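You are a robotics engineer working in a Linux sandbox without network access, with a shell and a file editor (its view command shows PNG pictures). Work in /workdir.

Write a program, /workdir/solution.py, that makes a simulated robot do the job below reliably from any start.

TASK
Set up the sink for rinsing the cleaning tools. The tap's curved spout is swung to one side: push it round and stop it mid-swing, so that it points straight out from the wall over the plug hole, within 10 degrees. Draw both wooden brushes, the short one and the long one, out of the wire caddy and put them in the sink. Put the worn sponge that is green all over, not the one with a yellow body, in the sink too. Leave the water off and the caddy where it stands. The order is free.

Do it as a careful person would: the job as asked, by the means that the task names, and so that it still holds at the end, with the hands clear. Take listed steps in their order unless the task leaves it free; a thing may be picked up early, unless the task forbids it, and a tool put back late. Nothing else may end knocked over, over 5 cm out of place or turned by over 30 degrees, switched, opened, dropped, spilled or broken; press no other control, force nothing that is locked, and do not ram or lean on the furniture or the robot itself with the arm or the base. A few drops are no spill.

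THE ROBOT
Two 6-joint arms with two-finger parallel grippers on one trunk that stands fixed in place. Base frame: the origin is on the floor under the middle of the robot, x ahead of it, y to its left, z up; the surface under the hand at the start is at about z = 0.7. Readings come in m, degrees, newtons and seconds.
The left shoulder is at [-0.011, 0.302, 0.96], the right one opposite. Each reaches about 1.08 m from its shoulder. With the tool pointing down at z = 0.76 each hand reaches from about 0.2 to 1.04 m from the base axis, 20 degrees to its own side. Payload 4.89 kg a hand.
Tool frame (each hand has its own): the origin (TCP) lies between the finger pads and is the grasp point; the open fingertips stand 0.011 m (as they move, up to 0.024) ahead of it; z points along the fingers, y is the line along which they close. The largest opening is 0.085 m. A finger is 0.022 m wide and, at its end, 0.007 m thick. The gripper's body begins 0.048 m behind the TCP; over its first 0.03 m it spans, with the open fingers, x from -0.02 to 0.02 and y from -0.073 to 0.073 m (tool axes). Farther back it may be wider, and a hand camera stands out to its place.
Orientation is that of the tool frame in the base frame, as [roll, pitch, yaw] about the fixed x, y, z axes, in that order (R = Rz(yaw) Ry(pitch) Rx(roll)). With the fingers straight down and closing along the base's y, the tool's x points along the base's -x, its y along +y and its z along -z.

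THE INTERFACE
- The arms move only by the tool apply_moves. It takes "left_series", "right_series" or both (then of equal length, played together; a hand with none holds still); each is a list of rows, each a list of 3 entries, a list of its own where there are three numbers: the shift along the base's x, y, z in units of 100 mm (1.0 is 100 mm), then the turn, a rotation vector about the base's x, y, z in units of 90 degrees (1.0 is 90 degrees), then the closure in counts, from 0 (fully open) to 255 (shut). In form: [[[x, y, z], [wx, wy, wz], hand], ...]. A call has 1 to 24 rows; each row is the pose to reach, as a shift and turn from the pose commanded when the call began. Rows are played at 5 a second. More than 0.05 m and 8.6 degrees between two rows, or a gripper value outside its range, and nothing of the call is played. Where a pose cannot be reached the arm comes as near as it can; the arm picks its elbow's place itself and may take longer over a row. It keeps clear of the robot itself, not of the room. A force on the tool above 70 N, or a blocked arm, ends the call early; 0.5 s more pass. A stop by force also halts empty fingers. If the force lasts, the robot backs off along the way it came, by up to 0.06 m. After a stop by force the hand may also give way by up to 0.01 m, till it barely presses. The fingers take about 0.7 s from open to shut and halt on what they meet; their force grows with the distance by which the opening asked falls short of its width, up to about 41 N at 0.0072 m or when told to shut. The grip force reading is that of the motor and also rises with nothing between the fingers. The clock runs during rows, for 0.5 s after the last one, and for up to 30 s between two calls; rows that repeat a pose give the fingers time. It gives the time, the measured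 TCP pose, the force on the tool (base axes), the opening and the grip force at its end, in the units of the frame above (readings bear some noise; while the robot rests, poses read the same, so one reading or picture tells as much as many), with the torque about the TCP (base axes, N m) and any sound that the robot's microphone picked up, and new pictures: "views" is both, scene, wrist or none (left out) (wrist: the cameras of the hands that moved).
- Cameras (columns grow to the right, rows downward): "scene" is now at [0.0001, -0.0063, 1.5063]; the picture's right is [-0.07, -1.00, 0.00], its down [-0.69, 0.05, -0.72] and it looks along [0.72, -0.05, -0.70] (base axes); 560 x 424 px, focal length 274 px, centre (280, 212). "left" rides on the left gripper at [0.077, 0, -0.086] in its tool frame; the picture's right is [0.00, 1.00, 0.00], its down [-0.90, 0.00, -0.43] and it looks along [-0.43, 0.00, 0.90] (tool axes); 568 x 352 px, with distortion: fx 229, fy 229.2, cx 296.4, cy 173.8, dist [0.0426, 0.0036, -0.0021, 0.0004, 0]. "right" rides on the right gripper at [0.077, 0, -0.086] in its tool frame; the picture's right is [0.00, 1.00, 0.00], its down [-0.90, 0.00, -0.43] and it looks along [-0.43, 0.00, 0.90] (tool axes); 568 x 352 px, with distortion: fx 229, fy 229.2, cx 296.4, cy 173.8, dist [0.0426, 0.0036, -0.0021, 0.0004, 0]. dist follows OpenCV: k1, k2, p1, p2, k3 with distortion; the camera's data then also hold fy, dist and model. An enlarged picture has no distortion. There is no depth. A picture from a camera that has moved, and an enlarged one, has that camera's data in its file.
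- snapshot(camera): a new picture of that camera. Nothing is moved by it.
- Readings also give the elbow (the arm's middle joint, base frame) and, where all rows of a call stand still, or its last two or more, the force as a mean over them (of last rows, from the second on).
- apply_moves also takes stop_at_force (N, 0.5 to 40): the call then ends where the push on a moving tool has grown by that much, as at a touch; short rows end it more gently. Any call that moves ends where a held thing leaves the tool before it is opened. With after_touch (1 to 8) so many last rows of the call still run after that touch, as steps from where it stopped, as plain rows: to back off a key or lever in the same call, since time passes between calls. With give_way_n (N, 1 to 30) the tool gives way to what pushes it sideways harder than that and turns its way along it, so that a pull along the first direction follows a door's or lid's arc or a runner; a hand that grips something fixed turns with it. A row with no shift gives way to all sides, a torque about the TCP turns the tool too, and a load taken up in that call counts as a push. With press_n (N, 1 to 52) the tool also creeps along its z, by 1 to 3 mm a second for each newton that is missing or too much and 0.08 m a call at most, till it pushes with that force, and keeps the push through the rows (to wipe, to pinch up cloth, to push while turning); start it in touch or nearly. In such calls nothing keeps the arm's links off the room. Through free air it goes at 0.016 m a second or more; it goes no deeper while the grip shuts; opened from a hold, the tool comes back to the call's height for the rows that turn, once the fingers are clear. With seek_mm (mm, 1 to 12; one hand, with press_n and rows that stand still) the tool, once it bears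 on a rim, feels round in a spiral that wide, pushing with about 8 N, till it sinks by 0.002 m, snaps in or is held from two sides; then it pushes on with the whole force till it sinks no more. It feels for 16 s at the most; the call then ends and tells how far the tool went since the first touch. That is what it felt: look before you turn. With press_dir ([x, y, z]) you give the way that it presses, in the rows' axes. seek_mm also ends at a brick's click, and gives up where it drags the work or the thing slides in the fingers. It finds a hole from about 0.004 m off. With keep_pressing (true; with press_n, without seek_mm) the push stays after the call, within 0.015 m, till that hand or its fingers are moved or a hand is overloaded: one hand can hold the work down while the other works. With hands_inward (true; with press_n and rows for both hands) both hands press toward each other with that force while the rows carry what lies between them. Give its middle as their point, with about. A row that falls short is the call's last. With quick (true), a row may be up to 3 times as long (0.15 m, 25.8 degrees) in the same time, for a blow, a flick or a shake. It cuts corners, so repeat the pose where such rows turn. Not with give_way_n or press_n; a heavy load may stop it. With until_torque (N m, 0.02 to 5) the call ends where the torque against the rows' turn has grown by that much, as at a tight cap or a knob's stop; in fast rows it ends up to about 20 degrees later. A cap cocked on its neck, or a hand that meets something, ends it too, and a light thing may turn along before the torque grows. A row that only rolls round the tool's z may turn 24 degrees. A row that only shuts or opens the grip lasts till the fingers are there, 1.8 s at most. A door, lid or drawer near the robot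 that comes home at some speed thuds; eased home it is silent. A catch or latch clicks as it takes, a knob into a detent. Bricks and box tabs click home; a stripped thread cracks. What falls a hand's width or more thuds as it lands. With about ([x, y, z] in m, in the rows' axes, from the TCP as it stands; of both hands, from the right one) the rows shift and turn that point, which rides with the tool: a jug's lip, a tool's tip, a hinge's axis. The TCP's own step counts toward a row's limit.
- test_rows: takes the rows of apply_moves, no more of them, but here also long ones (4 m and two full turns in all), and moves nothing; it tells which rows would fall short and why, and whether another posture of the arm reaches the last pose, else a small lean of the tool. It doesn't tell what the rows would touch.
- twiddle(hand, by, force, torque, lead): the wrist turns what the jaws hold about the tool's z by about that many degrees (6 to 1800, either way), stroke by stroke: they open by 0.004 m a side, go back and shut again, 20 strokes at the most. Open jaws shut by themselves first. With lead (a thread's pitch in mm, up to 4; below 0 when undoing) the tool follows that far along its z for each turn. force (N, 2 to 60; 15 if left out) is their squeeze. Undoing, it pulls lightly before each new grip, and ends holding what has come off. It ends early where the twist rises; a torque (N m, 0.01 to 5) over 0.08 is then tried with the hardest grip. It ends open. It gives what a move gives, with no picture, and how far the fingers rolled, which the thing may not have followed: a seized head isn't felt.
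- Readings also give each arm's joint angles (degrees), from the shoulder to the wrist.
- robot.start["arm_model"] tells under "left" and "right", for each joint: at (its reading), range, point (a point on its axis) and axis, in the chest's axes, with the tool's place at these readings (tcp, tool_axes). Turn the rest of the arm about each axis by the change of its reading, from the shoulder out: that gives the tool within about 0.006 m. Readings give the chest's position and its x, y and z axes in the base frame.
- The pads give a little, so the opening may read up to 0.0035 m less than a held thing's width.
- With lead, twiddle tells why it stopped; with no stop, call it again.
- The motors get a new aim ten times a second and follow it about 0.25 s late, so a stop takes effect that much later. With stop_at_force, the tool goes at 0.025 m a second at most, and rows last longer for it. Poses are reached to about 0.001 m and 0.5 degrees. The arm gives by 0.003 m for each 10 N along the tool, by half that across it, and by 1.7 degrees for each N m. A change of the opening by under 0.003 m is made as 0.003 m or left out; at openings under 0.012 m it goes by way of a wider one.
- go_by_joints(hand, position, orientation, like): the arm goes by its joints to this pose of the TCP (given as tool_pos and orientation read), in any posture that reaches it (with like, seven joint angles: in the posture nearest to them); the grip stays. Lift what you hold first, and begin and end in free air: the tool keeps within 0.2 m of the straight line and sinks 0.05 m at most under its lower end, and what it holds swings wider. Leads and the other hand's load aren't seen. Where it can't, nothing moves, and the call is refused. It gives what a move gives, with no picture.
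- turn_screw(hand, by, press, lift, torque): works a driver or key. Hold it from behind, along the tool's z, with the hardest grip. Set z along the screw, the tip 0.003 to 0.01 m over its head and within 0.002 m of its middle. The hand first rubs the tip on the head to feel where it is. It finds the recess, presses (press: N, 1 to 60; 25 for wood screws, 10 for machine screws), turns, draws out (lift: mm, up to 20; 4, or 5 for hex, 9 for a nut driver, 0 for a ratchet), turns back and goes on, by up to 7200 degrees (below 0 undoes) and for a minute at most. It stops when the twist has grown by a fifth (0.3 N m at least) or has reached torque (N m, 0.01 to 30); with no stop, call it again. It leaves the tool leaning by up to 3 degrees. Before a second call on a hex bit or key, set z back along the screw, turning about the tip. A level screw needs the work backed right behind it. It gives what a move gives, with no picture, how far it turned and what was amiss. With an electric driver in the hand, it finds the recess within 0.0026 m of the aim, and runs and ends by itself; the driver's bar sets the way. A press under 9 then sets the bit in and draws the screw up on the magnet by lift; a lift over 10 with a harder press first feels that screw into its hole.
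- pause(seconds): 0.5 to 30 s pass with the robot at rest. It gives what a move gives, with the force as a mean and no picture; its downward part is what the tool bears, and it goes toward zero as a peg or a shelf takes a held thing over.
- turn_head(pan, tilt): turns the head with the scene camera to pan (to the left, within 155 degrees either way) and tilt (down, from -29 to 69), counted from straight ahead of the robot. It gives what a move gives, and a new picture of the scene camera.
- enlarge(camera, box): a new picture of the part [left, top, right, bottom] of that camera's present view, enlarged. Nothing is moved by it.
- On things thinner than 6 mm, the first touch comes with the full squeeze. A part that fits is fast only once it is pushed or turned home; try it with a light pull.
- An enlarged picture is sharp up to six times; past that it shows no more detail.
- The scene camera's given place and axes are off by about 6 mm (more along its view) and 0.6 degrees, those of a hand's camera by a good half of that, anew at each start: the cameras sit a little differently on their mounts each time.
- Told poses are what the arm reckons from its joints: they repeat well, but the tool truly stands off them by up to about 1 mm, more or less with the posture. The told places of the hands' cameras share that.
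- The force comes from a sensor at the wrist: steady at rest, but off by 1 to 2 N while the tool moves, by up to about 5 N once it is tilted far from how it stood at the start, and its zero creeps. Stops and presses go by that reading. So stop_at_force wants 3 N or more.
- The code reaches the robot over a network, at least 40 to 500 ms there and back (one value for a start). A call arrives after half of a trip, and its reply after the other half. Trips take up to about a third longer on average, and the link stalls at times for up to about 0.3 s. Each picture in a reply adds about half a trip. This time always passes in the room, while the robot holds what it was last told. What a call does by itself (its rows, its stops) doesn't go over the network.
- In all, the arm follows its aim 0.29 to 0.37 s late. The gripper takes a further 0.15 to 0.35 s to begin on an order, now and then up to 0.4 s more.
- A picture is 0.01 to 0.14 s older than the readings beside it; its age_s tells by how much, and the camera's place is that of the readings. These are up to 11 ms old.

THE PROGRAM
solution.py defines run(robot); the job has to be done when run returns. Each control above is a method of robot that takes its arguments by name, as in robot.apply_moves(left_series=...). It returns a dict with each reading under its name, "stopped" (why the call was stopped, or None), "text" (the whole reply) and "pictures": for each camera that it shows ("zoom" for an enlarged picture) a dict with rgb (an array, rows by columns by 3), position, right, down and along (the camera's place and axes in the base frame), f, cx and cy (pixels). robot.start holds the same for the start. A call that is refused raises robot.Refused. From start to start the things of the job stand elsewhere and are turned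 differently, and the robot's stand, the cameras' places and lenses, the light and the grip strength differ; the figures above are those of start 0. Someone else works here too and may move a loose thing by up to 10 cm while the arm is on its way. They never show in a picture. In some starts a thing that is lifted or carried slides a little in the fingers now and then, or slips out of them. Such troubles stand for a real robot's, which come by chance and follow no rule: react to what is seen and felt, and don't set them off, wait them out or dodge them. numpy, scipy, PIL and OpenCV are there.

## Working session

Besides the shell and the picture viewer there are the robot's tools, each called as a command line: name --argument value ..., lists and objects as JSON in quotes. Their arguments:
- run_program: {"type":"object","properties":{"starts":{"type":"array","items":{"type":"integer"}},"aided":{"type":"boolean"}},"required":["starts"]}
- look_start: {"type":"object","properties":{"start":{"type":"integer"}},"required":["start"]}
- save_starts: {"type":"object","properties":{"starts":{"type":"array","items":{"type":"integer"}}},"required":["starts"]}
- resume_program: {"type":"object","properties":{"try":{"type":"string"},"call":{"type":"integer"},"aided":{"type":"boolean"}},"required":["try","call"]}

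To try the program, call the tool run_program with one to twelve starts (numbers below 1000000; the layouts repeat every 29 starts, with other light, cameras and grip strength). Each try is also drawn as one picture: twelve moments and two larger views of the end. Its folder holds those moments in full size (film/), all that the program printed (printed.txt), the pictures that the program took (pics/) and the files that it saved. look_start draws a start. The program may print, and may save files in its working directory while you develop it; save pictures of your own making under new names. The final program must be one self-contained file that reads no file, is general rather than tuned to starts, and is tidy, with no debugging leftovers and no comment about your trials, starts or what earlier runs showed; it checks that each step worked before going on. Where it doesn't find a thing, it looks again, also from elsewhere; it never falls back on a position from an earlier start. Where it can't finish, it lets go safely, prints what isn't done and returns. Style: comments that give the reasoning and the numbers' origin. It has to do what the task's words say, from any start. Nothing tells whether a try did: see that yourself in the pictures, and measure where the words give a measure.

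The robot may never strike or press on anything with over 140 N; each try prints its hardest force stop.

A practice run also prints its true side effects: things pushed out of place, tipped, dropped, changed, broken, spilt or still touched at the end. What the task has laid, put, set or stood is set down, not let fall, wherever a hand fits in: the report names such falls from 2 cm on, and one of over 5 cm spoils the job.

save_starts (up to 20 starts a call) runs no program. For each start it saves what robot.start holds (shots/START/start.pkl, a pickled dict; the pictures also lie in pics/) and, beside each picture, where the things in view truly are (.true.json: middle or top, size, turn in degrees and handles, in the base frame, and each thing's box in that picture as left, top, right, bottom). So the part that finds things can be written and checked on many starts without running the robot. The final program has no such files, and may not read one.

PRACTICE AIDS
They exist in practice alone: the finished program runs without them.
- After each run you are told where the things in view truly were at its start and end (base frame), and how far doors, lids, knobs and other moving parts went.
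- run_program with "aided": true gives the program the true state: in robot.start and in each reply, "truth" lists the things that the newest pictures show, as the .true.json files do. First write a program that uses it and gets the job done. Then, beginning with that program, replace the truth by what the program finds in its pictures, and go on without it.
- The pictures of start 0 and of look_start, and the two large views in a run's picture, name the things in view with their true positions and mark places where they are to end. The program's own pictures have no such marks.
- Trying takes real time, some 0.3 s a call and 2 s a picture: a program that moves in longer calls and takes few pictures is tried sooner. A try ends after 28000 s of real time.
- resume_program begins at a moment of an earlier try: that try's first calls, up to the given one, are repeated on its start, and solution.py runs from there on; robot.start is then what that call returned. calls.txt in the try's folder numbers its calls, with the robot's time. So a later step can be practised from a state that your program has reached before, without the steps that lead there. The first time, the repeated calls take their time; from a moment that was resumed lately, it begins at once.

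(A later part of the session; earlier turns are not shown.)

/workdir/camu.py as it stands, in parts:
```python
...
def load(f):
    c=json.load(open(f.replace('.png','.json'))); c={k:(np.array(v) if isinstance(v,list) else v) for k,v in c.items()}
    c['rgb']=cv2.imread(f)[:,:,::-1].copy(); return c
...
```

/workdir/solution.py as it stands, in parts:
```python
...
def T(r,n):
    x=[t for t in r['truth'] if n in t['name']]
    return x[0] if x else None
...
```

View /workdir/v/a.png

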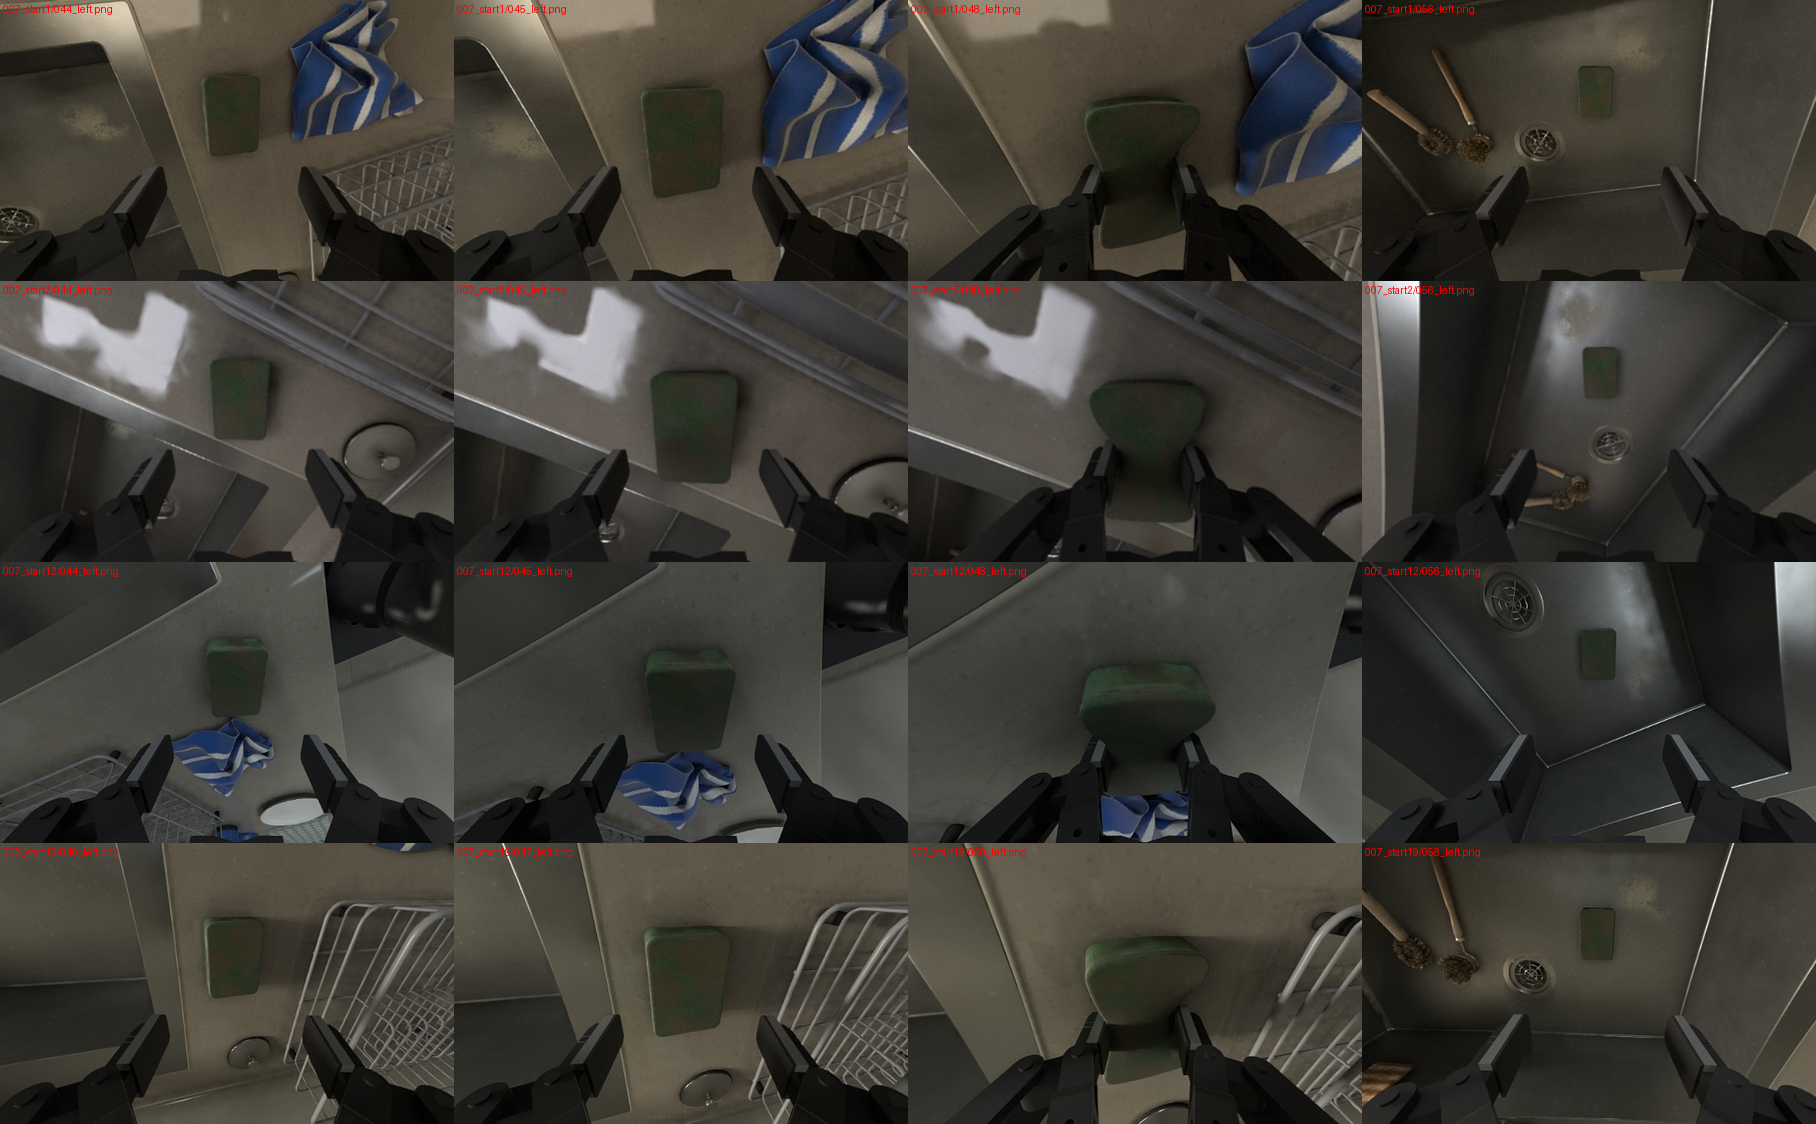

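```bash
cd /workdir; cat > vis.py <<'E'
import cv2
import numpy as np
from scipy.optimize import minimize
from scipy.spatial.transform import Rotation

def turn(axis, degrees):
    return Rotation.from_euler(axis, degrees, degrees=True).as_matrix()
def unit(v):
    return v / np.maximum(np.linalg.norm(v, axis=-1, keepdims=True), 1e-9)
COUNTER_Z=0.90
RIM=(0.555,0.80); 
class View:
    def __init__(self, picture):
        self.eye = np.array(picture["position"], float)
        self.axes = np.array([picture[k] for k in ("right", "down", "along")], float)
        self.f = np.array([picture["f"], picture.get("fy", picture["f"])])
        self.centre = np.array([picture["cx"], picture["cy"]])
        self.dist = np.array(picture.get("dist", np.zeros(5)), float)
        self.rgb = np.asarray(picture["rgb"])
        smooth = cv2.GaussianBlur(self.rgb.astype(np.float32), (0, 0), 0.8)
        self.log = np.log(smooth + 6)
    def pixels(self, points):
        q = (points - self.eye) @ self.axes.T
        depth = np.maximum(q[..., 2], 1e-3)
        x, y = q[..., 0] / depth, q[..., 1] / depth
        k1, k2, p1, p2, k3 = self.dist
        r = x * x + y * y
        g = 1 + r * (k1 + r * (k2 + r * k3))
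        x, y = x * g + 2 * p1 * x * y + p2 * (r + 2 * x * x), y * g + p1 * (r + 2 * y * y) + 2 * p2 * x * y
        return np.stack([x, y], -1) * self.f + self.centre
    def sample(self, points, image=None):
        image = self.log if image is None else image
        uv = np.clip(self.pixels(points), -10, 3000).astype(np.float32).reshape(-1, 2)
        n=len(uv)
        uv = np.pad(uv, ((0, -n % 1024), (0, 0))).reshape(-1, 1024, 2)
        out = cv2.remap(image, uv, None, cv2.INTER_LINEAR, borderValue=(np.nan,) * 4)
        return out.reshape((-1,) + image.shape[2:])[:n].reshape(points.shape[:-1] + image.shape[2:])
E
cat > t_sink.py <<'E'
from vis import *
import camu,json,sys
def plane(xs,ys,z,yaw=0,o=(0,0)):
    X,Y=np.meshgrid(xs,ys,indexing='ij')
    return np.stack([X,Y,np.full_like(X,z)],-1)@turn('z',yaw).T+[o[0],o[1],0]
prof=[];prof2=[]
for s in range(40):
    v=View(camu.load(f'shots/{s}/pics/000_scene.png'))
    b=[t for t in json.load(open(f'shots/{s}/pics/000_scene.true.json'))['things'] if t['name']=='sink bowl'][0]['top']
    xs=np.arange(-0.4,0.4,0.001); ys=np.arange(-0.5,0.5,0.001)
    g=v.sample(plane(xs,ys,0.901,0,b)).mean(-1)
    px=np.nanmean(np.abs(g[4:,550:850]-g[:-4,550:850]),1); py=np.nanmean(np.abs(g[200:600,4:]-g[200:600,:-4]),0)
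    def pk(p,a,lo,hi):
        a=a[2:-2];m=(a>lo)&(a<hi);return a[m][np.nanargmax(p[m])],np.nanmax(p[m])
    r=[pk(px,xs,-0.27,-0.23),pk(px,xs,-0.228,-0.19),pk(px,xs,0.2,0.25),pk(px,xs,0.28,0.33),pk(py,ys,-0.43,-0.385),pk(py,ys,-0.38,-0.34),pk(py,ys,0.34,0.38),pk(py,ys,0.385,0.43)]
    prof.append(r)
prof=np.array(prof); np.set_printoptions(precision=3,suppress=True)
print(np.median(prof,0).T); print(prof.std(0).T); print(prof.min(0).T)
E
python3 t_sink.py 2>&1 | grep -v -i -E "warn|nanmean"
```

```text
[[-0.241 -0.215  0.224  0.309 -0.399 -0.362  0.367  0.403]
 [ 0.529  0.099  0.147  0.074  0.223  0.537  0.128  0.289]]
[[0.005 0.005 0.01  0.011 0.007 0.008 0.008 0.008]
 [0.096 0.025 0.039 0.016 0.115 0.123 0.071 0.049]]
[[-0.253 -0.226  0.2    0.283 -0.413 -0.376  0.343  0.385]
 [ 0.267  0.057  0.068  0.038  0.04   0.239  0.02   0.215]]
```

```bash
cd /workdir; cat >> vis.py <<'E'

BOWL=((-0.22,0.22),(-0.365,0.365)); RIM=((-0.245,0.305),(-0.40,0.40))
def plane(xs, ys, z):
    x, y = np.meshgrid(xs, ys, indexing="ij")
    return np.stack([x, y, np.full_like(x, z)], -1)
def contrast(a, b, cap):
    return np.nan_to_num(np.minimum(np.linalg.norm(a - b, axis=-1), cap))
def find_sink(view):
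    cell = 0.004
    xs, ys = np.arange(0.0, 1.2, cell), np.arange(-1.0, 1.0, cell)
    best = (0, None, None)
    for yaw in np.arange(-15, 15.1, 0.5):
        grid = plane(xs, ys, COUNTER_Z) @ turn("z", yaw).T
        top = view.sample(grid).mean(-1)
        score = 0
        for axis in (0, 1):
            step = np.nan_to_num(np.clip(np.roll(top, 1, axis) - np.roll(top, -1, axis), -0.3, 0.3))
            for box in (BOWL, RIM):
                low, high = box[1 - axis]
                size = [1, 1]
                size[axis] = round((high - low) / cell)
                line = np.abs(cv2.blur(step, tuple(size)))
                line = cv2.GaussianBlur(cv2.dilate(line, np.ones((3, 3))), (0, 0), 1)
                for side in box[axis]:
                    score = score + np.roll(line, (-round(side / cell), -round((low + high) / 2 / cell)), (axis, 1 - axis)) / 8
        i = np.unravel_index(score.argmax(), score.shape)
        if score[i] > best[0]:
            best = (score[i], grid[i], yaw)
    return best

def tap_line(P=None):
    P=P or dict(rb=0.024,rt=0.015,zc=1.075,tube=0.0115,za=1.11,R=0.096,zt=1.08,rh=0.017,zh=1.13)
    pts=[]
    for z in np.linspace(0.915,P['zc']-0.005,9): pts.append((0,z,0,1,np.interp(z,[0.9,P['zc']],[P['rb'],P['rt']])))
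    for z in np.linspace(P['zc']+0.005,P['za'],4): pts.append((0,z,0,1,P['tube']))
    for a in np.radians(np.linspace(10,170,14)): pts.append((P['R']*(1-np.cos(a)),P['za']+P['R']*np.sin(a),np.sin(a),np.cos(a),P['tube']))
    for z in np.linspace(P['zh'],P['zt']+0.005,7): pts.append((2*P['R'],z,0,-1,np.interp(z,[P['zt'],P['zh']],[P['rh'],P['tube']+0.002])))
    return np.array(pts)
def tube_sides(view, centre, tangent):
    return unit(np.cross(tangent, centre - view.eye))
E
cat > t_sink.py <<'E'
from vis import *
import camu,json,sys,time
E=[]
for s in range(40):
    v=View(camu.load(f'shots/{s}/pics/000_scene.png'))
    b=[t for t in json.load(open(f'shots/{s}/pics/000_scene.true.json'))['things'] if t['name']=='sink bowl'][0]['top']
    t=time.time(); sc,c,yaw=find_sink(v); E.append([sc,c[0]-b[0],c[1]-b[1],yaw,time.time()-t])
E=np.array(E); np.set_printoptions(precision=3,suppress=True); print(E.mean(0),E.std(0),E.min(0),E.max(0),sep='\n')
E
python3 t_sink.py
cat > t_tap0.py <<'E'
from vis import *
import camu
ims=[]
for f,pv,th in (('runs/007_start5/pics/002_right.png',(0.77,-0.082),50),('runs/007_start5/pics/003_right.png',(0.77,-0.082),50),('runs/007_start2/pics/003_right.png',(0.77,-0.182),50),('runs/007_start2/pics/010_right.png',(0.77,-0.182),0.5)):
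    v=View(camu.load(f)); L=tap_line(); d=np.array([-np.cos(np.radians(th)),-np.sin(np.radians(th)),0]); up=np.array([0,0,1])
    c=np.r_[pv,0]+L[:,:1]*d+L[:,1:2]*up; t=L[:,2:3]*d+L[:,3:4]*up; n=tube_sides(v,c,t)
    im=cv2.resize(v.rgb,None,fx=2.5,fy=2.5,interpolation=cv2.INTER_CUBIC)
    for s in (-1,1):
        for u in v.pixels(c+s*n*L[:,4:]): cv2.circle(im,tuple(int(x) for x in (u+0.5)*2.5),2,(0,255,0),-1)
    ims.append(im[::-1,::-1][:,330:1030])
cv2.imwrite('v/a.png',np.hstack(ims[:3])[:,:,::-1])
E
python3 t_tap0.py
```

```text
[ 0.189  0.003  0.003 -0.05   0.941]
[0.016 0.008 0.007 0.43  0.045]
[ 0.154 -0.02  -0.014 -1.     0.867]
[0.227 0.015 0.022 0.5   1.047]Traceback (most recent call last):
  File "/workdir/t_tap0.py", line 5, in <module>
    v=View(camu.load(f)); L=tap_line(); d=np.array([-np.cos(np.radians(th)),-np.sin(np.radians(th)),0]); up=np.array([0,0,1])
           ~~~~~~~~~^^^
  File "/workdir/camu.py", line 3, in load
    c=json.load(open(f.replace('.png','.json'))); c={k:(np.array(v) if isinstance(v,list) else v) for k,v in c.items()}
                ~~~~^^^^^^^^^^^^^^^^^^^^^^^^^^^
FileNotFoundError: [Errno 2] No such file or directory: 'runs/007_start2/pics/003_right.json'
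```

View /workdir/v/a.png

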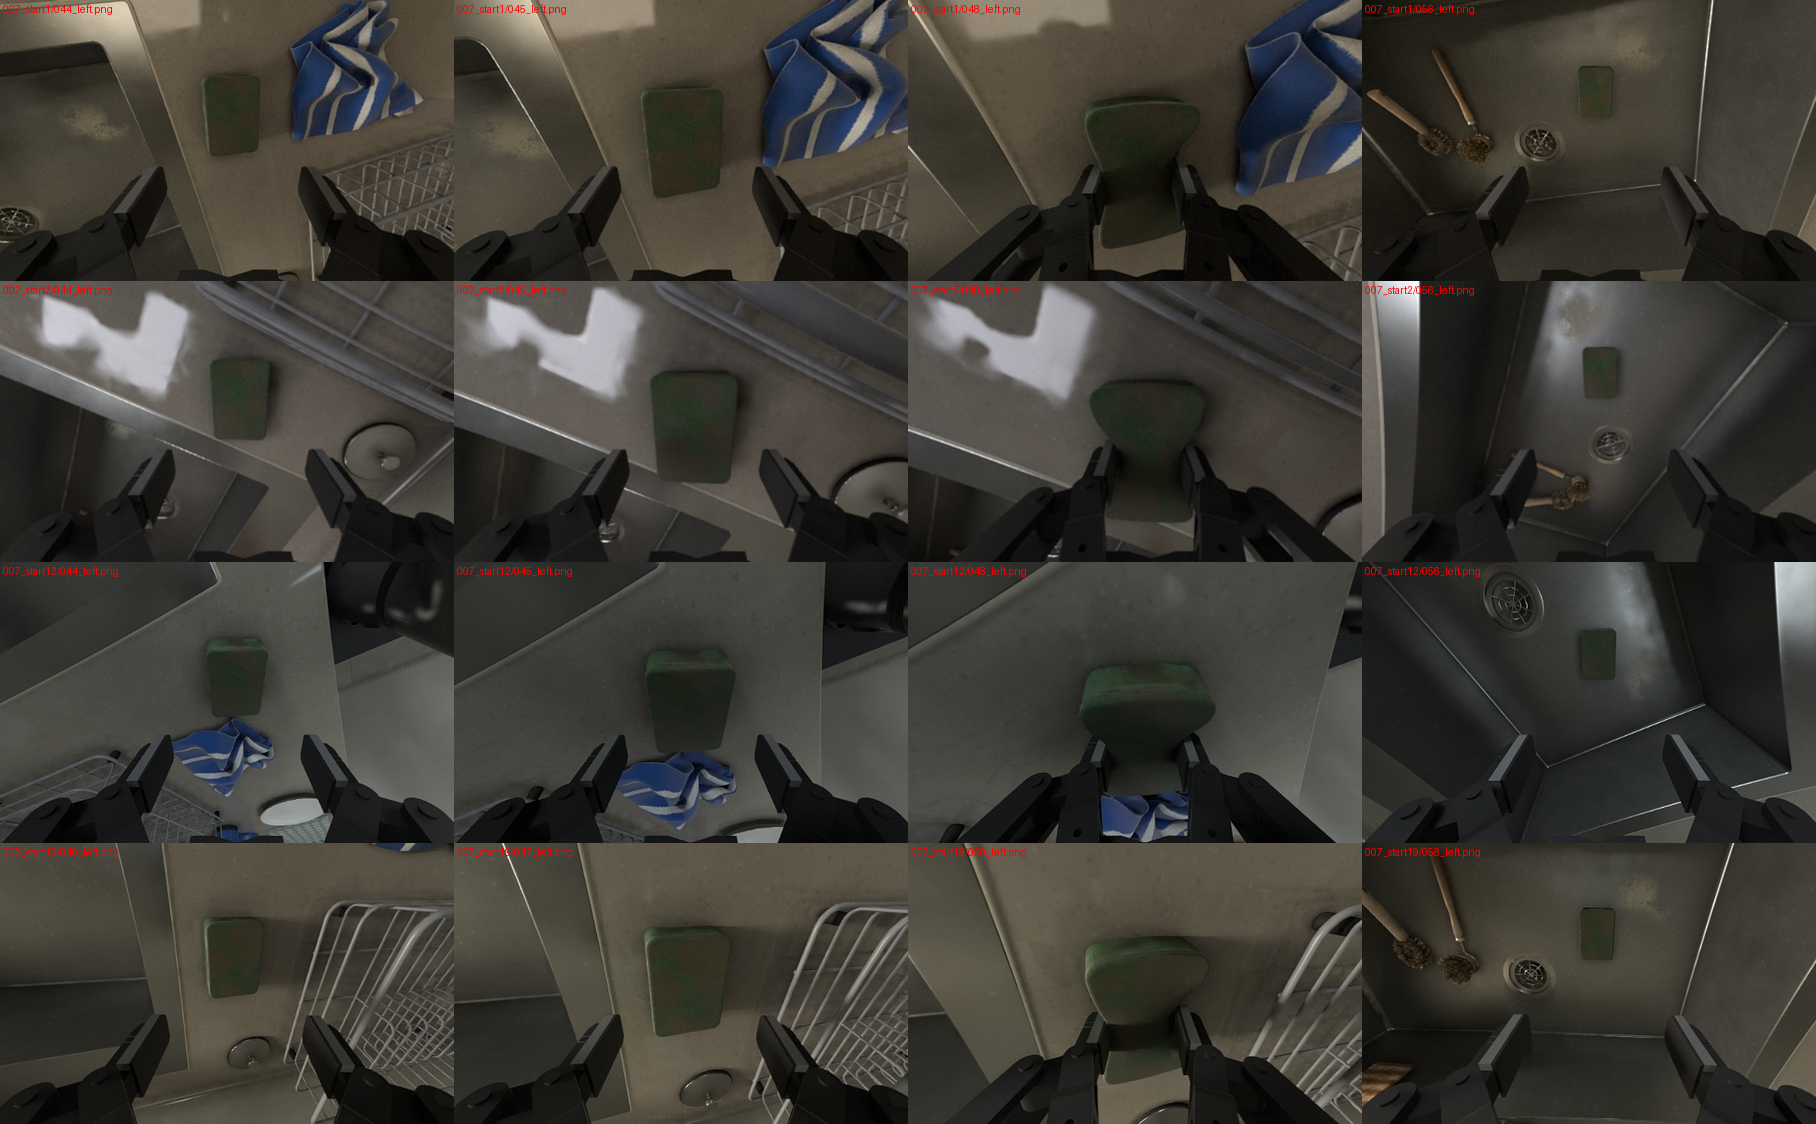

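```bash
cd /workdir; cat >> camu.py <<'E'
import glob
def pics(run,cam): return sorted(glob.glob(f'{run}/pics/*_{cam}.png'))
def truth(s):
    th={}
    for c in ('scene','left','right'):
        for t in json.load(open(f'/workdir/shots/{s%29}/pics/000_{c}.true.json'))['things']: th.setdefault(t['name'],t)
    return th
def offset(s): return np.array(truth(s)['tap spout']['pivot'])-[0.77,-0.132,0.901]
E
sed -i "s#for f,pv,th in .*#for f,pv,th in ((camu.pics('runs/007_start5','right')[1],(0.77,-0.082),50),(camu.pics('runs/007_start2','right')[2],(0.77,-0.182),50),(camu.pics('runs/007_start12','right')[4],(0.77,-0.082),0.3)):#" t_tap0.py; sed -i 's/330:1030/330:930/;s/\[::-1,::-1\]\[:,330:930\])/[::-1,::-1][:,[450,330,330][len(ims)]:][:,:600])/' t_tap0.py; python3 t_tap0.py
```

```text
(no output)
```

View /workdir/v/a.png

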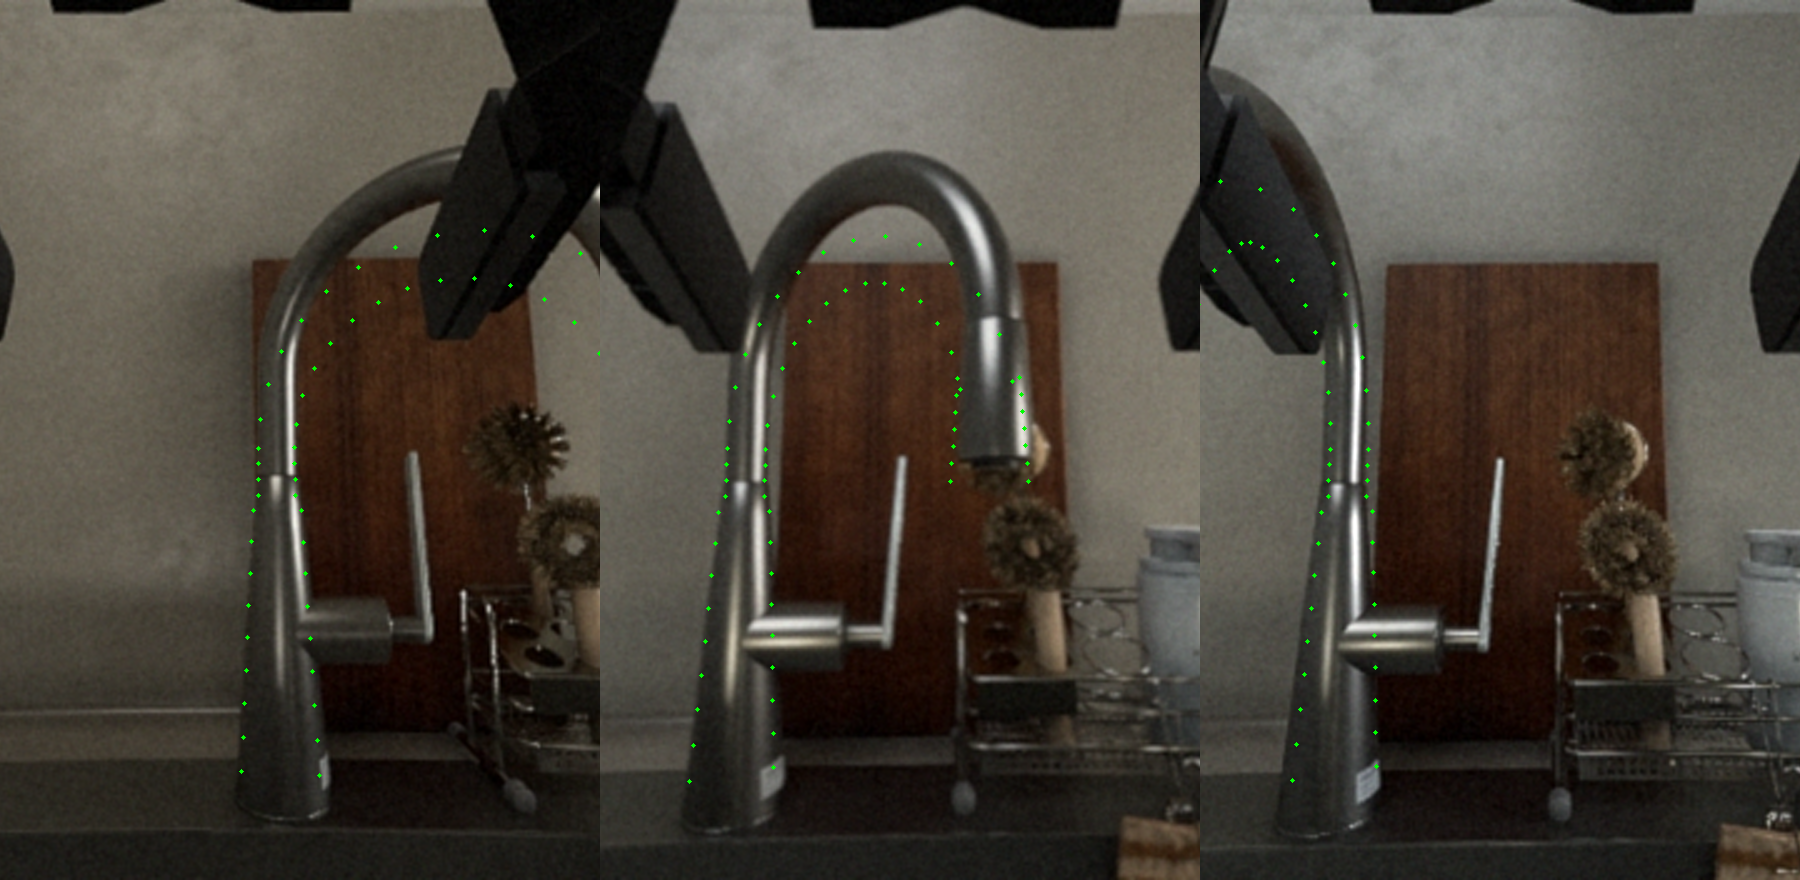

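```bash
cd /workdir; python3 - <<'E'
s=open('vis.py').read()
s=s.replace("def __init__(self, picture):","def __init__(self, picture, hand=None):")
s=s.replace("""        self.log = np.log(smooth + 6)
""","""        self.log = np.log(smooth + 6)
        if hand is not None:
            position, rotation, opening = hand
            for side in (-1, 1):
                half = opening / 2
                ahead = 0.024 - 0.013 * (opening / 0.085) ** 2
                pad = [(x, y, z) for x in (-0.012, 0.012) for y, z in ((half - 0.001, ahead+0.001), (half + 0.009, ahead+0.001), (half - 0.001, ahead-0.04), (half + 0.022, ahead-0.04))]
                link = [(x, y, z) for x in (-0.02, 0.02) for y, z in ((half + 0.002, ahead-0.04), (half + 0.022, ahead-0.04), (half + 0.035, -0.06), (0.02, -0.07))]
                for part in (pad, link):
                    corners = self.pixels(position + (np.array(part) * (1, side, 1)) @ rotation.T)
                    cv2.fillConvexPoly(self.log, cv2.convexHull(corners.round().astype(np.int32)), (np.nan,) * 3)
""")
open('vis.py','w').write(s)
E
cat >> camu.py <<'E'
def handof(c,opening):
    A=np.array([c['right'],c['down'],c['along']]); B=np.array([[0,1,0],[-0.9028,0,-0.43],[-0.43,0,0.9028]])
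    R=A.T@B; return c['position']-R@[0.077,0,-0.086],R,opening
E
cat > t_tap1.py <<'E'
from vis import *
import camu
data=[]
for s in (1,2,5,12,19,23):
    fs=camu.pics(f'runs/007_start{s}','right'); pv=camu.offset(s)+[0.77,-0.132,0]
    for k,th in ((1,50),(2,50),(3,0.3),(4,0.3)):
        c=camu.load(fs[k]); data.append((View(c,camu.handof(c,0.085)),pv,th))
keys=['rb','rt','tube','za','R','zt','rh','zh']; x0=np.array([0.028,0.015,0.0115,1.155,0.096,1.095,0.017,1.16])
def geom(v,pv,th,L):
    d=np.array([-np.cos(np.radians(th)),-np.sin(np.radians(th)),0]); up=np.array([0,0,1])
    c=pv+L[:,:1]*d+L[:,1:2]*up; t=L[:,2:3]*d+L[:,3:4]*up; return c,tube_sides(v,c,t)
def f(x):
    L=tap_line(dict(zip(keys,x0+x*0.01),zc=1.075)); sc=0
    for v,pv,th in data:
        c,n=geom(v,pv,th,L)
        for s in (-1,1): sc+=contrast(v.sample(c+s*n*(L[:,4:]-0.002)),v.sample(c+s*n*(L[:,4:]+0.002)),0.6).mean()
    return -sc/48
r=minimize(f,np.zeros(8),method='Nelder-Mead',options=dict(initial_simplex=np.r_[np.zeros((1,8)),np.eye(8)*0.2],maxfev=600)); P=dict(zip(keys,(x0+r.x*0.01).round(4)),zc=1.075); print(P,r.fun,f(np.zeros(8)))
ims=[]
for v,pv,th in (data[8],data[5],data[14]):
    L=tap_line(P); c,n=geom(v,pv,th,L)
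    im=v.rgb.copy(); im[np.isnan(v.log[...,0]),2]=120
    im=cv2.resize(im,None,fx=1.6,fy=1.6,interpolation=cv2.INTER_CUBIC)
    for s in (-1,1):
        for u in v.pixels(c+s*n*L[:,4:]): cv2.circle(im,tuple(int(x) for x in (u+0.5)*1.6),1,(0,255,0),-1)
    ims.append(im[::-1,::-1][:,150:750])
cv2.imwrite('v/a.png',np.hstack(ims[:3])[:,:,::-1])
E
python3 t_tap1.py
```

```text
{'rb': np.float64(0.0286), 'rt': np.float64(0.014), 'tube': np.float64(0.0118), 'za': np.float64(1.1541), 'R': np.float64(0.0963), 'zt': np.float64(1.095), 'rh': np.float64(0.0148), 'zh': np.float64(1.1581), 'zc': 1.075} -0.36707568168640137 -0.36118838
```

View /workdir/v/a.png

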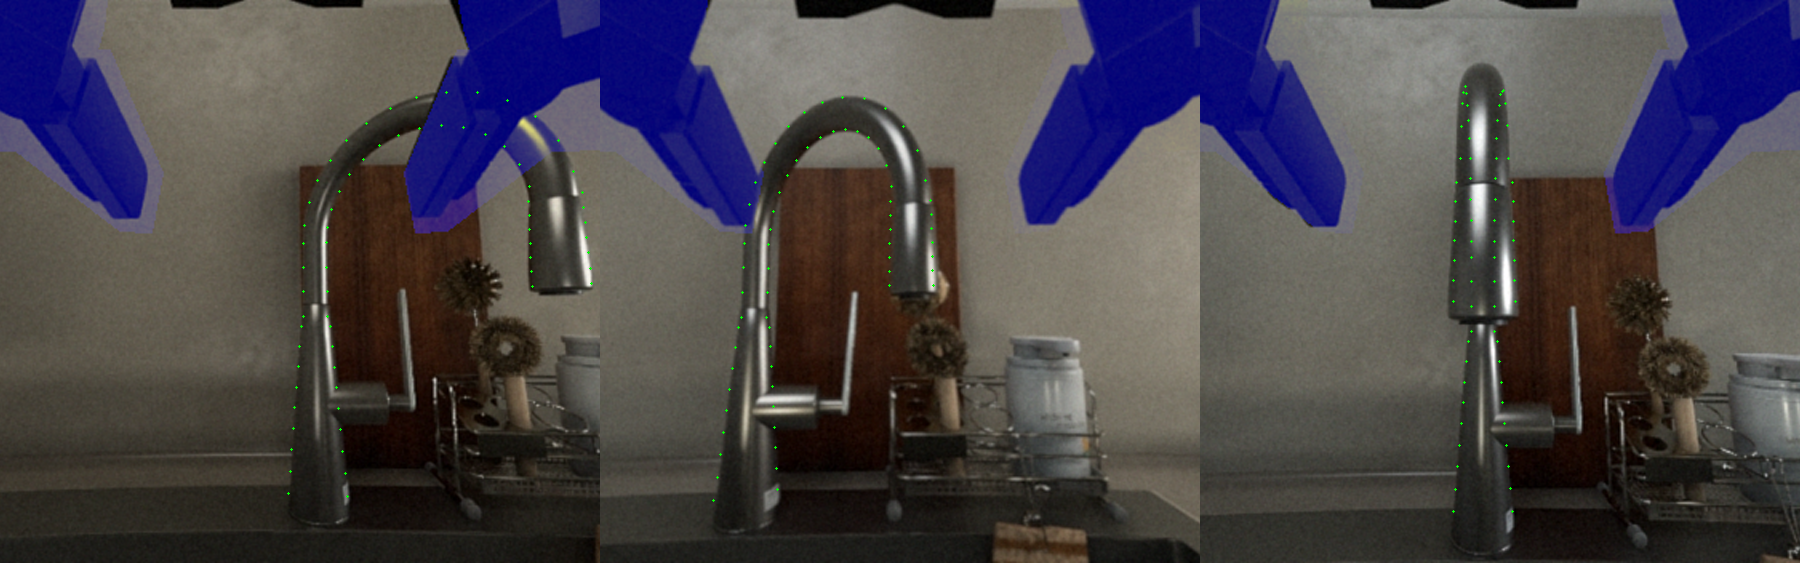

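```bash
cd /workdir; cat > t_col.py <<'E'
from vis import *
import camu
np.set_printoptions(precision=2,suppress=True,linewidth=200)
def ch(l): return np.array([l[...,1],l[...,0]-l[...,1],l[...,1]-l[...,2]]).T
ims=[]
for s in (1,2,5,12,19,23):
    fs=camu.pics(f'runs/007_start{s}','right'); o=camu.offset(s)
    out=[]
    for k,P in ((5,[0.76,-0.3195,1.005]),(6,[0.76,-0.3195,1.005]),(11,[0.808,-0.318,1.04]),(12,[0.808,-0.318,1.04]),(12,[0.88,-0.28,1.06]),(12,[0.9,-0.43,1.12]),(6,[0.75,-0.325,1.055])):
        c=camu.load(fs[k]); v=View(c); pts=o+P+np.random.randn(50,3)*[0,0.002,0.006]
        out.append(ch(np.nanmedian(v.sample(pts),0)))
    print(s,*out, ch(np.nanmedian(v.log.reshape(-1,3),0)))
    ims.append(np.vstack([camu.load(fs[k])['rgb'][::-1,::-1][40:290,130:430] for k in (5,6,11,12)]))
cv2.imwrite('v/a.png',np.hstack(ims)[:,:,::-1])
E
python3 t_col.py
```

```text
1 [4.89 0.15 0.25] [5.11 0.14 0.23] [4.5  0.23 0.33] [4.29 0.32 0.39] [3.72 0.63 0.67] [3.14 0.18 0.25] [3.82 0.21 0.35] [4.23 0.2  0.15]
2 [4.6  0.16 0.21] [4.66 0.15 0.21] [4.8  0.2  0.28] [4.82 0.2  0.29] [3.75 0.58 0.51] [4.93 0.05 0.12] [3.71 0.2  0.35] [4.11 0.21 0.14]
5 [4.58 0.17 0.26] [4.67 0.18 0.24] [4.65 0.22 0.3 ] [4.35 0.25 0.32] [3.61 0.57 0.55] [3.05 0.12 0.21] [3.68 0.2  0.38] [4.   0.19 0.17]
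12 [4.87 0.13 0.2 ] [4.93 0.13 0.2 ] [3.31 0.58 0.51] [3.58 0.54 0.41] [3.57 0.55 0.47] [3.98 0.02 0.11] [3.85 0.17 0.29] [4.18 0.15 0.12]
19 [4.1  0.12 0.16] [4.56 0.11 0.19] [4.46 0.17 0.29] [4.68 0.16 0.25] [3.76 0.57 0.54] [3.18 0.12 0.18] [3.88 0.18 0.31] [3.97 0.16 0.13]
23 [4.63 0.14 0.23] [4.88 0.14 0.23] [3.56 0.61 0.66] [3.51 0.58 0.51] [3.57 0.62 0.58] [3.11 0.13 0.25] [4.01 0.21 0.36] [4.26 0.14 0.14]
```

View /workdir/v/a.png

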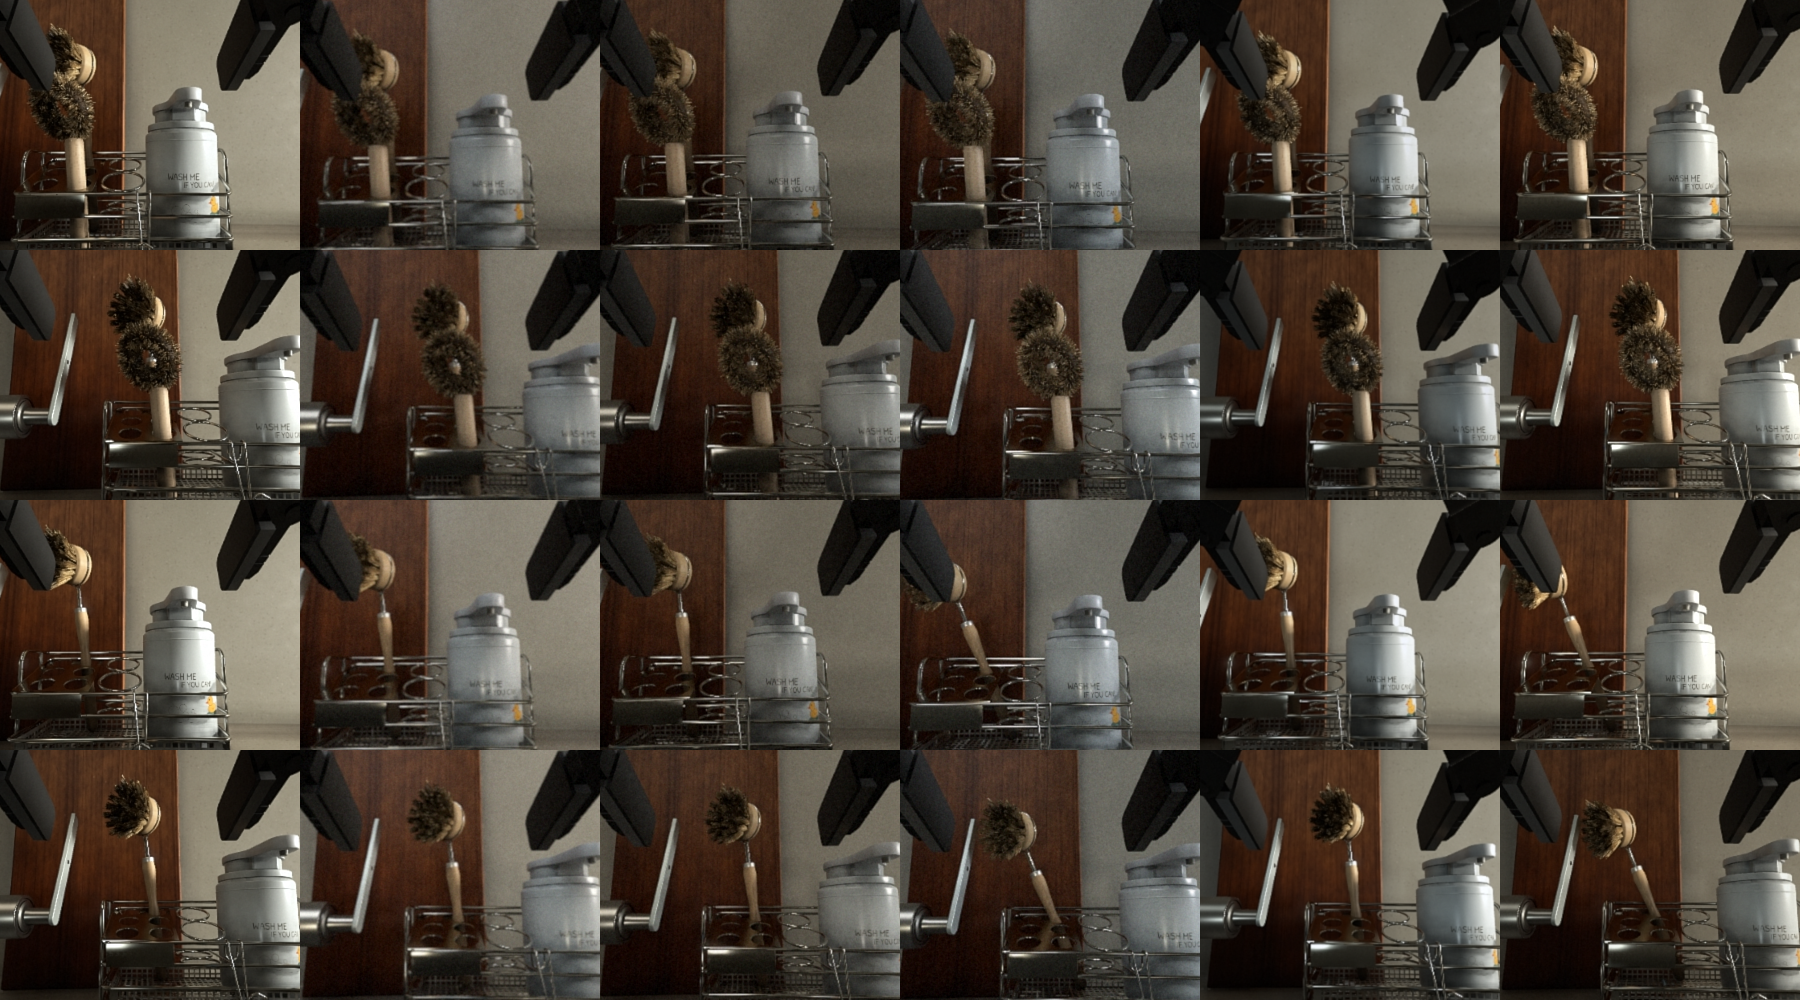

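```bash
cd /workdir; python3 - <<'E'
s=open('vis.py').read()
s=s[:s.index('def tap_line')]
s+='''
UP = np.array([0.0, 0.0, 1.0])
SPOUT_REACH=0.192
def search(score, middle, spans, steps, rounds=4):
    middle, steps = np.array(middle, float), np.array(steps, float)
    reach = np.ceil(np.array(spans) / steps - 1e-6).astype(int)
    for k in range(rounds):
        grid = np.stack(np.meshgrid(*[np.arange(-n, n + 1) for n in reach], indexing="ij"), -1)
        trials = middle + grid.reshape(-1, len(middle)) * steps
        values = np.concatenate([score(trials[i:i + 2000], k == 0) for i in range(0, len(trials), 2000)])
        middle, steps, reach = trials[values.argmax()], steps / 2, np.where(reach > 0, 3, 0)
    return middle, float(values.max())

def tap_shape():
    column = [(0, z, 0, 1, np.interp(z, (0, 0.175), (0.0286, 0.012))) for z in np.linspace(0.015, 0.25, 11)]
    arch = [(0.096 * (1 - np.cos(a)), 0.254 + 0.096 * np.sin(a), np.sin(a), np.cos(a), 0.012)
            for a in np.radians(np.linspace(10, 170, 12))]
    head = [(SPOUT_REACH, z, 0, 1, np.interp(z, (0.195, 0.258), (0.015, 0.0138))) for z in np.linspace(0.2, 0.255, 8)]
    return np.array(column + arch + head).T[..., None]

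def spout_direction(angle):
    a = np.radians(angle)
    return np.stack([-np.cos(a), -np.sin(a), np.zeros_like(a)], -1)

def find_tap(views, near, slack):
    out, high, d_out, d_high, radius = tap_shape()
    def score(trials, coarse):
        foot = np.c_[trials[:, :2], np.full(len(trials), COUNTER_Z)][:, None]
        way = spout_direction(trials[:, 2])[:, None]
        line, tangent = foot + out * way + high * UP, d_out * way + d_high * UP
        gap = 0.004 if coarse else 0.002
        total = 0
        for view in views:
            across = unit(np.cross(tangent, line - view.eye))
            for side in (across, -across):
                inner, outer = view.sample(line + side * (radius - gap)), view.sample(line + side * (radius + gap))
                total = total + contrast(inner, outer, 0.5).mean(1)
        return total / (2 * len(views))
    return search(score, (near[0], near[1], 0), (slack, slack, 75), (0.008, 0.005, 2.5))

def ramp(value, low, high):
    return np.clip((value - low) / (high - low), 0, 1)

def woodness(log):
    red, yellow = log[..., 0] - log[..., 1], log[..., 1] - log[..., 2]
    return np.nan_to_num(ramp(red, 0.03, 0.1) * ramp(red, 0.5, 0.36) * ramp(yellow, 0.06, 0.14))

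def handle_score(views, middle, axis, radius, length, gap):
    line = middle[:, None] + np.linspace(-length / 2, length / 2, 7)[:, None] * axis[:, None]
    scores = []
    for view in views:
        across = unit(np.cross(axis[:, None], line - view.eye))
        sides = []
        for side in (across, -across):
            inner, outer = view.sample(line + side * (radius - gap)), view.sample(line + side * (radius + gap))
            sides.append((woodness(inner) * np.nan_to_num(np.clip(inner[..., 1] - outer[..., 1], 0, 0.8))).mean(1))
        scores.append(np.sqrt(sides[0] * sides[1]))
    return np.prod(scores, 0) ** (1 / len(views))

def find_standing(views, near, slack, radius, length):
    def score(trials, coarse):
        middle = np.c_[trials[:, :2], np.full(len(trials), near[2])]
        axis = unit(np.c_[trials[:, 2:], np.ones(len(trials))])
        return handle_score(views, middle, axis, radius, length, 0.0035 if coarse else 0.002) * (1 - 0.15 * trials[:, 2] ** 2)
    best, value = search(score, (near[0], near[1], 0, 0), (slack[0], slack[1], 0.2, 0.45), (0.007, 0.003, 0.2, 0.15))
    return np.r_[best[:2], near[2]], unit(np.r_[best[2:], 1]), value

SPONGE = (0.09, 0.06, 0.03)
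def greenness(log, grey):
    log = log - grey
    return np.minimum(log[..., 1] - log[..., 0], log[..., 1] - log[..., 2] + 0.1)
'''
open('vis.py','w').write(s)
E
cat > t_fit.py <<'E'
from vis import *
import camu,time
np.set_printoptions(precision=4,suppress=True,linewidth=200)
for s in (1,2,5,12,19,23):
    fs=camu.pics(f'runs/007_start{s}','right'); o=camu.offset(s)
    def V(k,w=0.085): c=camu.load(fs[k]); return View(c,camu.handof(c,w))
    t=time.time(); out=[]
    for ks in ((1,2),(3,4)):
        b,v=find_tap([V(k) for k in ks],o[:2]+[0.78,-0.12],0.05); out+=[b-[o[0]+0.77,o[1]-0.132,0],round(v,2)]
    print(s,*out,round(time.time()-t,1))
    t=time.time()
    for ks,z,r,l in (((5,6),1.0,0.008,0.03),((11,12),1.0,0.008,0.03),((5,6),1.03,0.0065,0.03),((11,12),1.03,0.0065,0.03)):
        p,a,v=find_standing([V(k) for k in ks],o+[0.79,-0.34,z],(0.07,0.1),r,l); print('   ',ks,p-o,a,round(v,2),end='|')
    print(round(time.time()-t,1))
E
python3 t_fit.py; grep -h -E "^look" runs/007_*/log.txt | grep wooden | sed 's/.*\[(/[(/'
```

```text
1 [-0.005   0.002  50.3125] 0.38 [-0.004   0.0014  0.625 ] 0.36 0.8
    (5, 6) [ 0.7725 -0.319   1.    ] [0.265  0.0361 0.9636] 0.7|    (11, 12) [ 0.8163 -0.3156  1.    ] [-0.236   0.2301  0.9441] 0.23|    (5, 6) [ 0.783  -0.3261  1.03  ] [ 0.3841 -0.3521  0.8535] 0.38|    (11, 12) [ 0.8206 -0.313   1.03  ] [-0.0991  0.0929  0.9907] 0.55|0.6
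2 [-0.002  -0.0005 50.9375] 0.4 [-0.004  -0.0018  0.625 ] 0.37 0.9
    (5, 6) [ 0.7664 -0.3231  1.    ] [0.0992 0.0744 0.9923] 0.74|    (11, 12) [ 0.8259 -0.319   1.    ] [-0.0248  0.1301  0.9912] 0.37|    (5, 6) [ 0.7769 -0.3299  1.03  ] [-0.3436 -0.2061  0.9162] 0.34|    (11, 12) [ 0.8189 -0.3164  1.03  ] [-0.1233  0.1109  0.9862] 0.77|0.6
5 [ 0.002   0.0008 50.3125] 0.41 [0.     0.0001 0.3125] 0.37 0.9
    (5, 6) [ 0.7699 -0.3212  1.    ] [-0.1953  0.0915  0.9765] 0.79|    (11, 12) [ 0.8303 -0.3171  1.    ] [ 0.1961 -0.0184  0.9804] 0.4|    (5, 6) [ 0.7673 -0.3284  1.03  ] [-0.0218 -0.4901  0.8714] 0.32|    (11, 12) [ 0.8233 -0.3141  1.03  ] [-0.0248  0.1301  0.9912] 0.77|0.6
12 [-0.005  0.002 50.625] 0.4 [-0.008   0.0014  0.625 ] 0.36 0.9
    (5, 6) [ 0.7646 -0.3194  1.    ] [0.0498 0.0747 0.996 ] 0.75|    (11, 12) [ 0.8224 -0.313   1.    ] [-0.2136  0.2314  0.9491] 0.41|    (5, 6) [ 0.7638 -0.3288  1.03  ] [ 0.1954 -0.4559  0.8683] 0.33|    (11, 12) [ 0.8145 -0.3021  1.03  ] [0.     0.396  0.9183] 0.8|0.6
19 [ 0.007  -0.0024 50.3125] 0.37 [ 0.043  -0.0055  0.9375] 0.3 0.9
    (5, 6) [ 0.7821 -0.3224  1.    ] [0.0499 0.0561 0.9972] 0.73|    (11, 12) [ 0.8381 -0.319   1.    ] [ 0.0747 -0.056   0.9956] 0.26|    (5, 6) [ 0.7812 -0.3287  1.03  ] [ 0.2126 -0.2481  0.9451] 0.38|    (11, 12) [ 0.8329 -0.3164  1.03  ] [-0.0496  0.1117  0.9925] 0.63|0.6
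23 [-0.002   0.0014 50.9375] 0.38 [ 0.001  -0.0017  0.    ] 0.31 1.0
    (5, 6) [ 0.7734 -0.3205  1.    ] [0.0993 0.0559 0.9935] 0.74|    (11, 12) [ 0.8224 -0.3156  1.    ] [ 0.171  -0.1282  0.9769] 0.29|    (5, 6) [ 0.7725 -0.3272  1.03  ] [ 0.3179 -0.2724  0.9082] 0.38|    (11, 12) [ 0.8241 -0.3055  1.03  ] [-0.0914  0.3943  0.9144] 0.73|0.6
[('wooden', [0.812, -0.356, 1.03], 7, 144.0)]
[('wooden', [0.811, -0.25, 1.021], 23, 149.0)]
[('wooden', [0.812, -0.256, 1.03], 7, 144.0)]
[('wooden', [0.811, -0.356, 1.03], 7, 144.0)]
[('wooden', [0.864, -0.247, 1.02], 23, 135.0)]
[('wooden', [0.814, -0.256, 1.03], 7, 142.0)]
```

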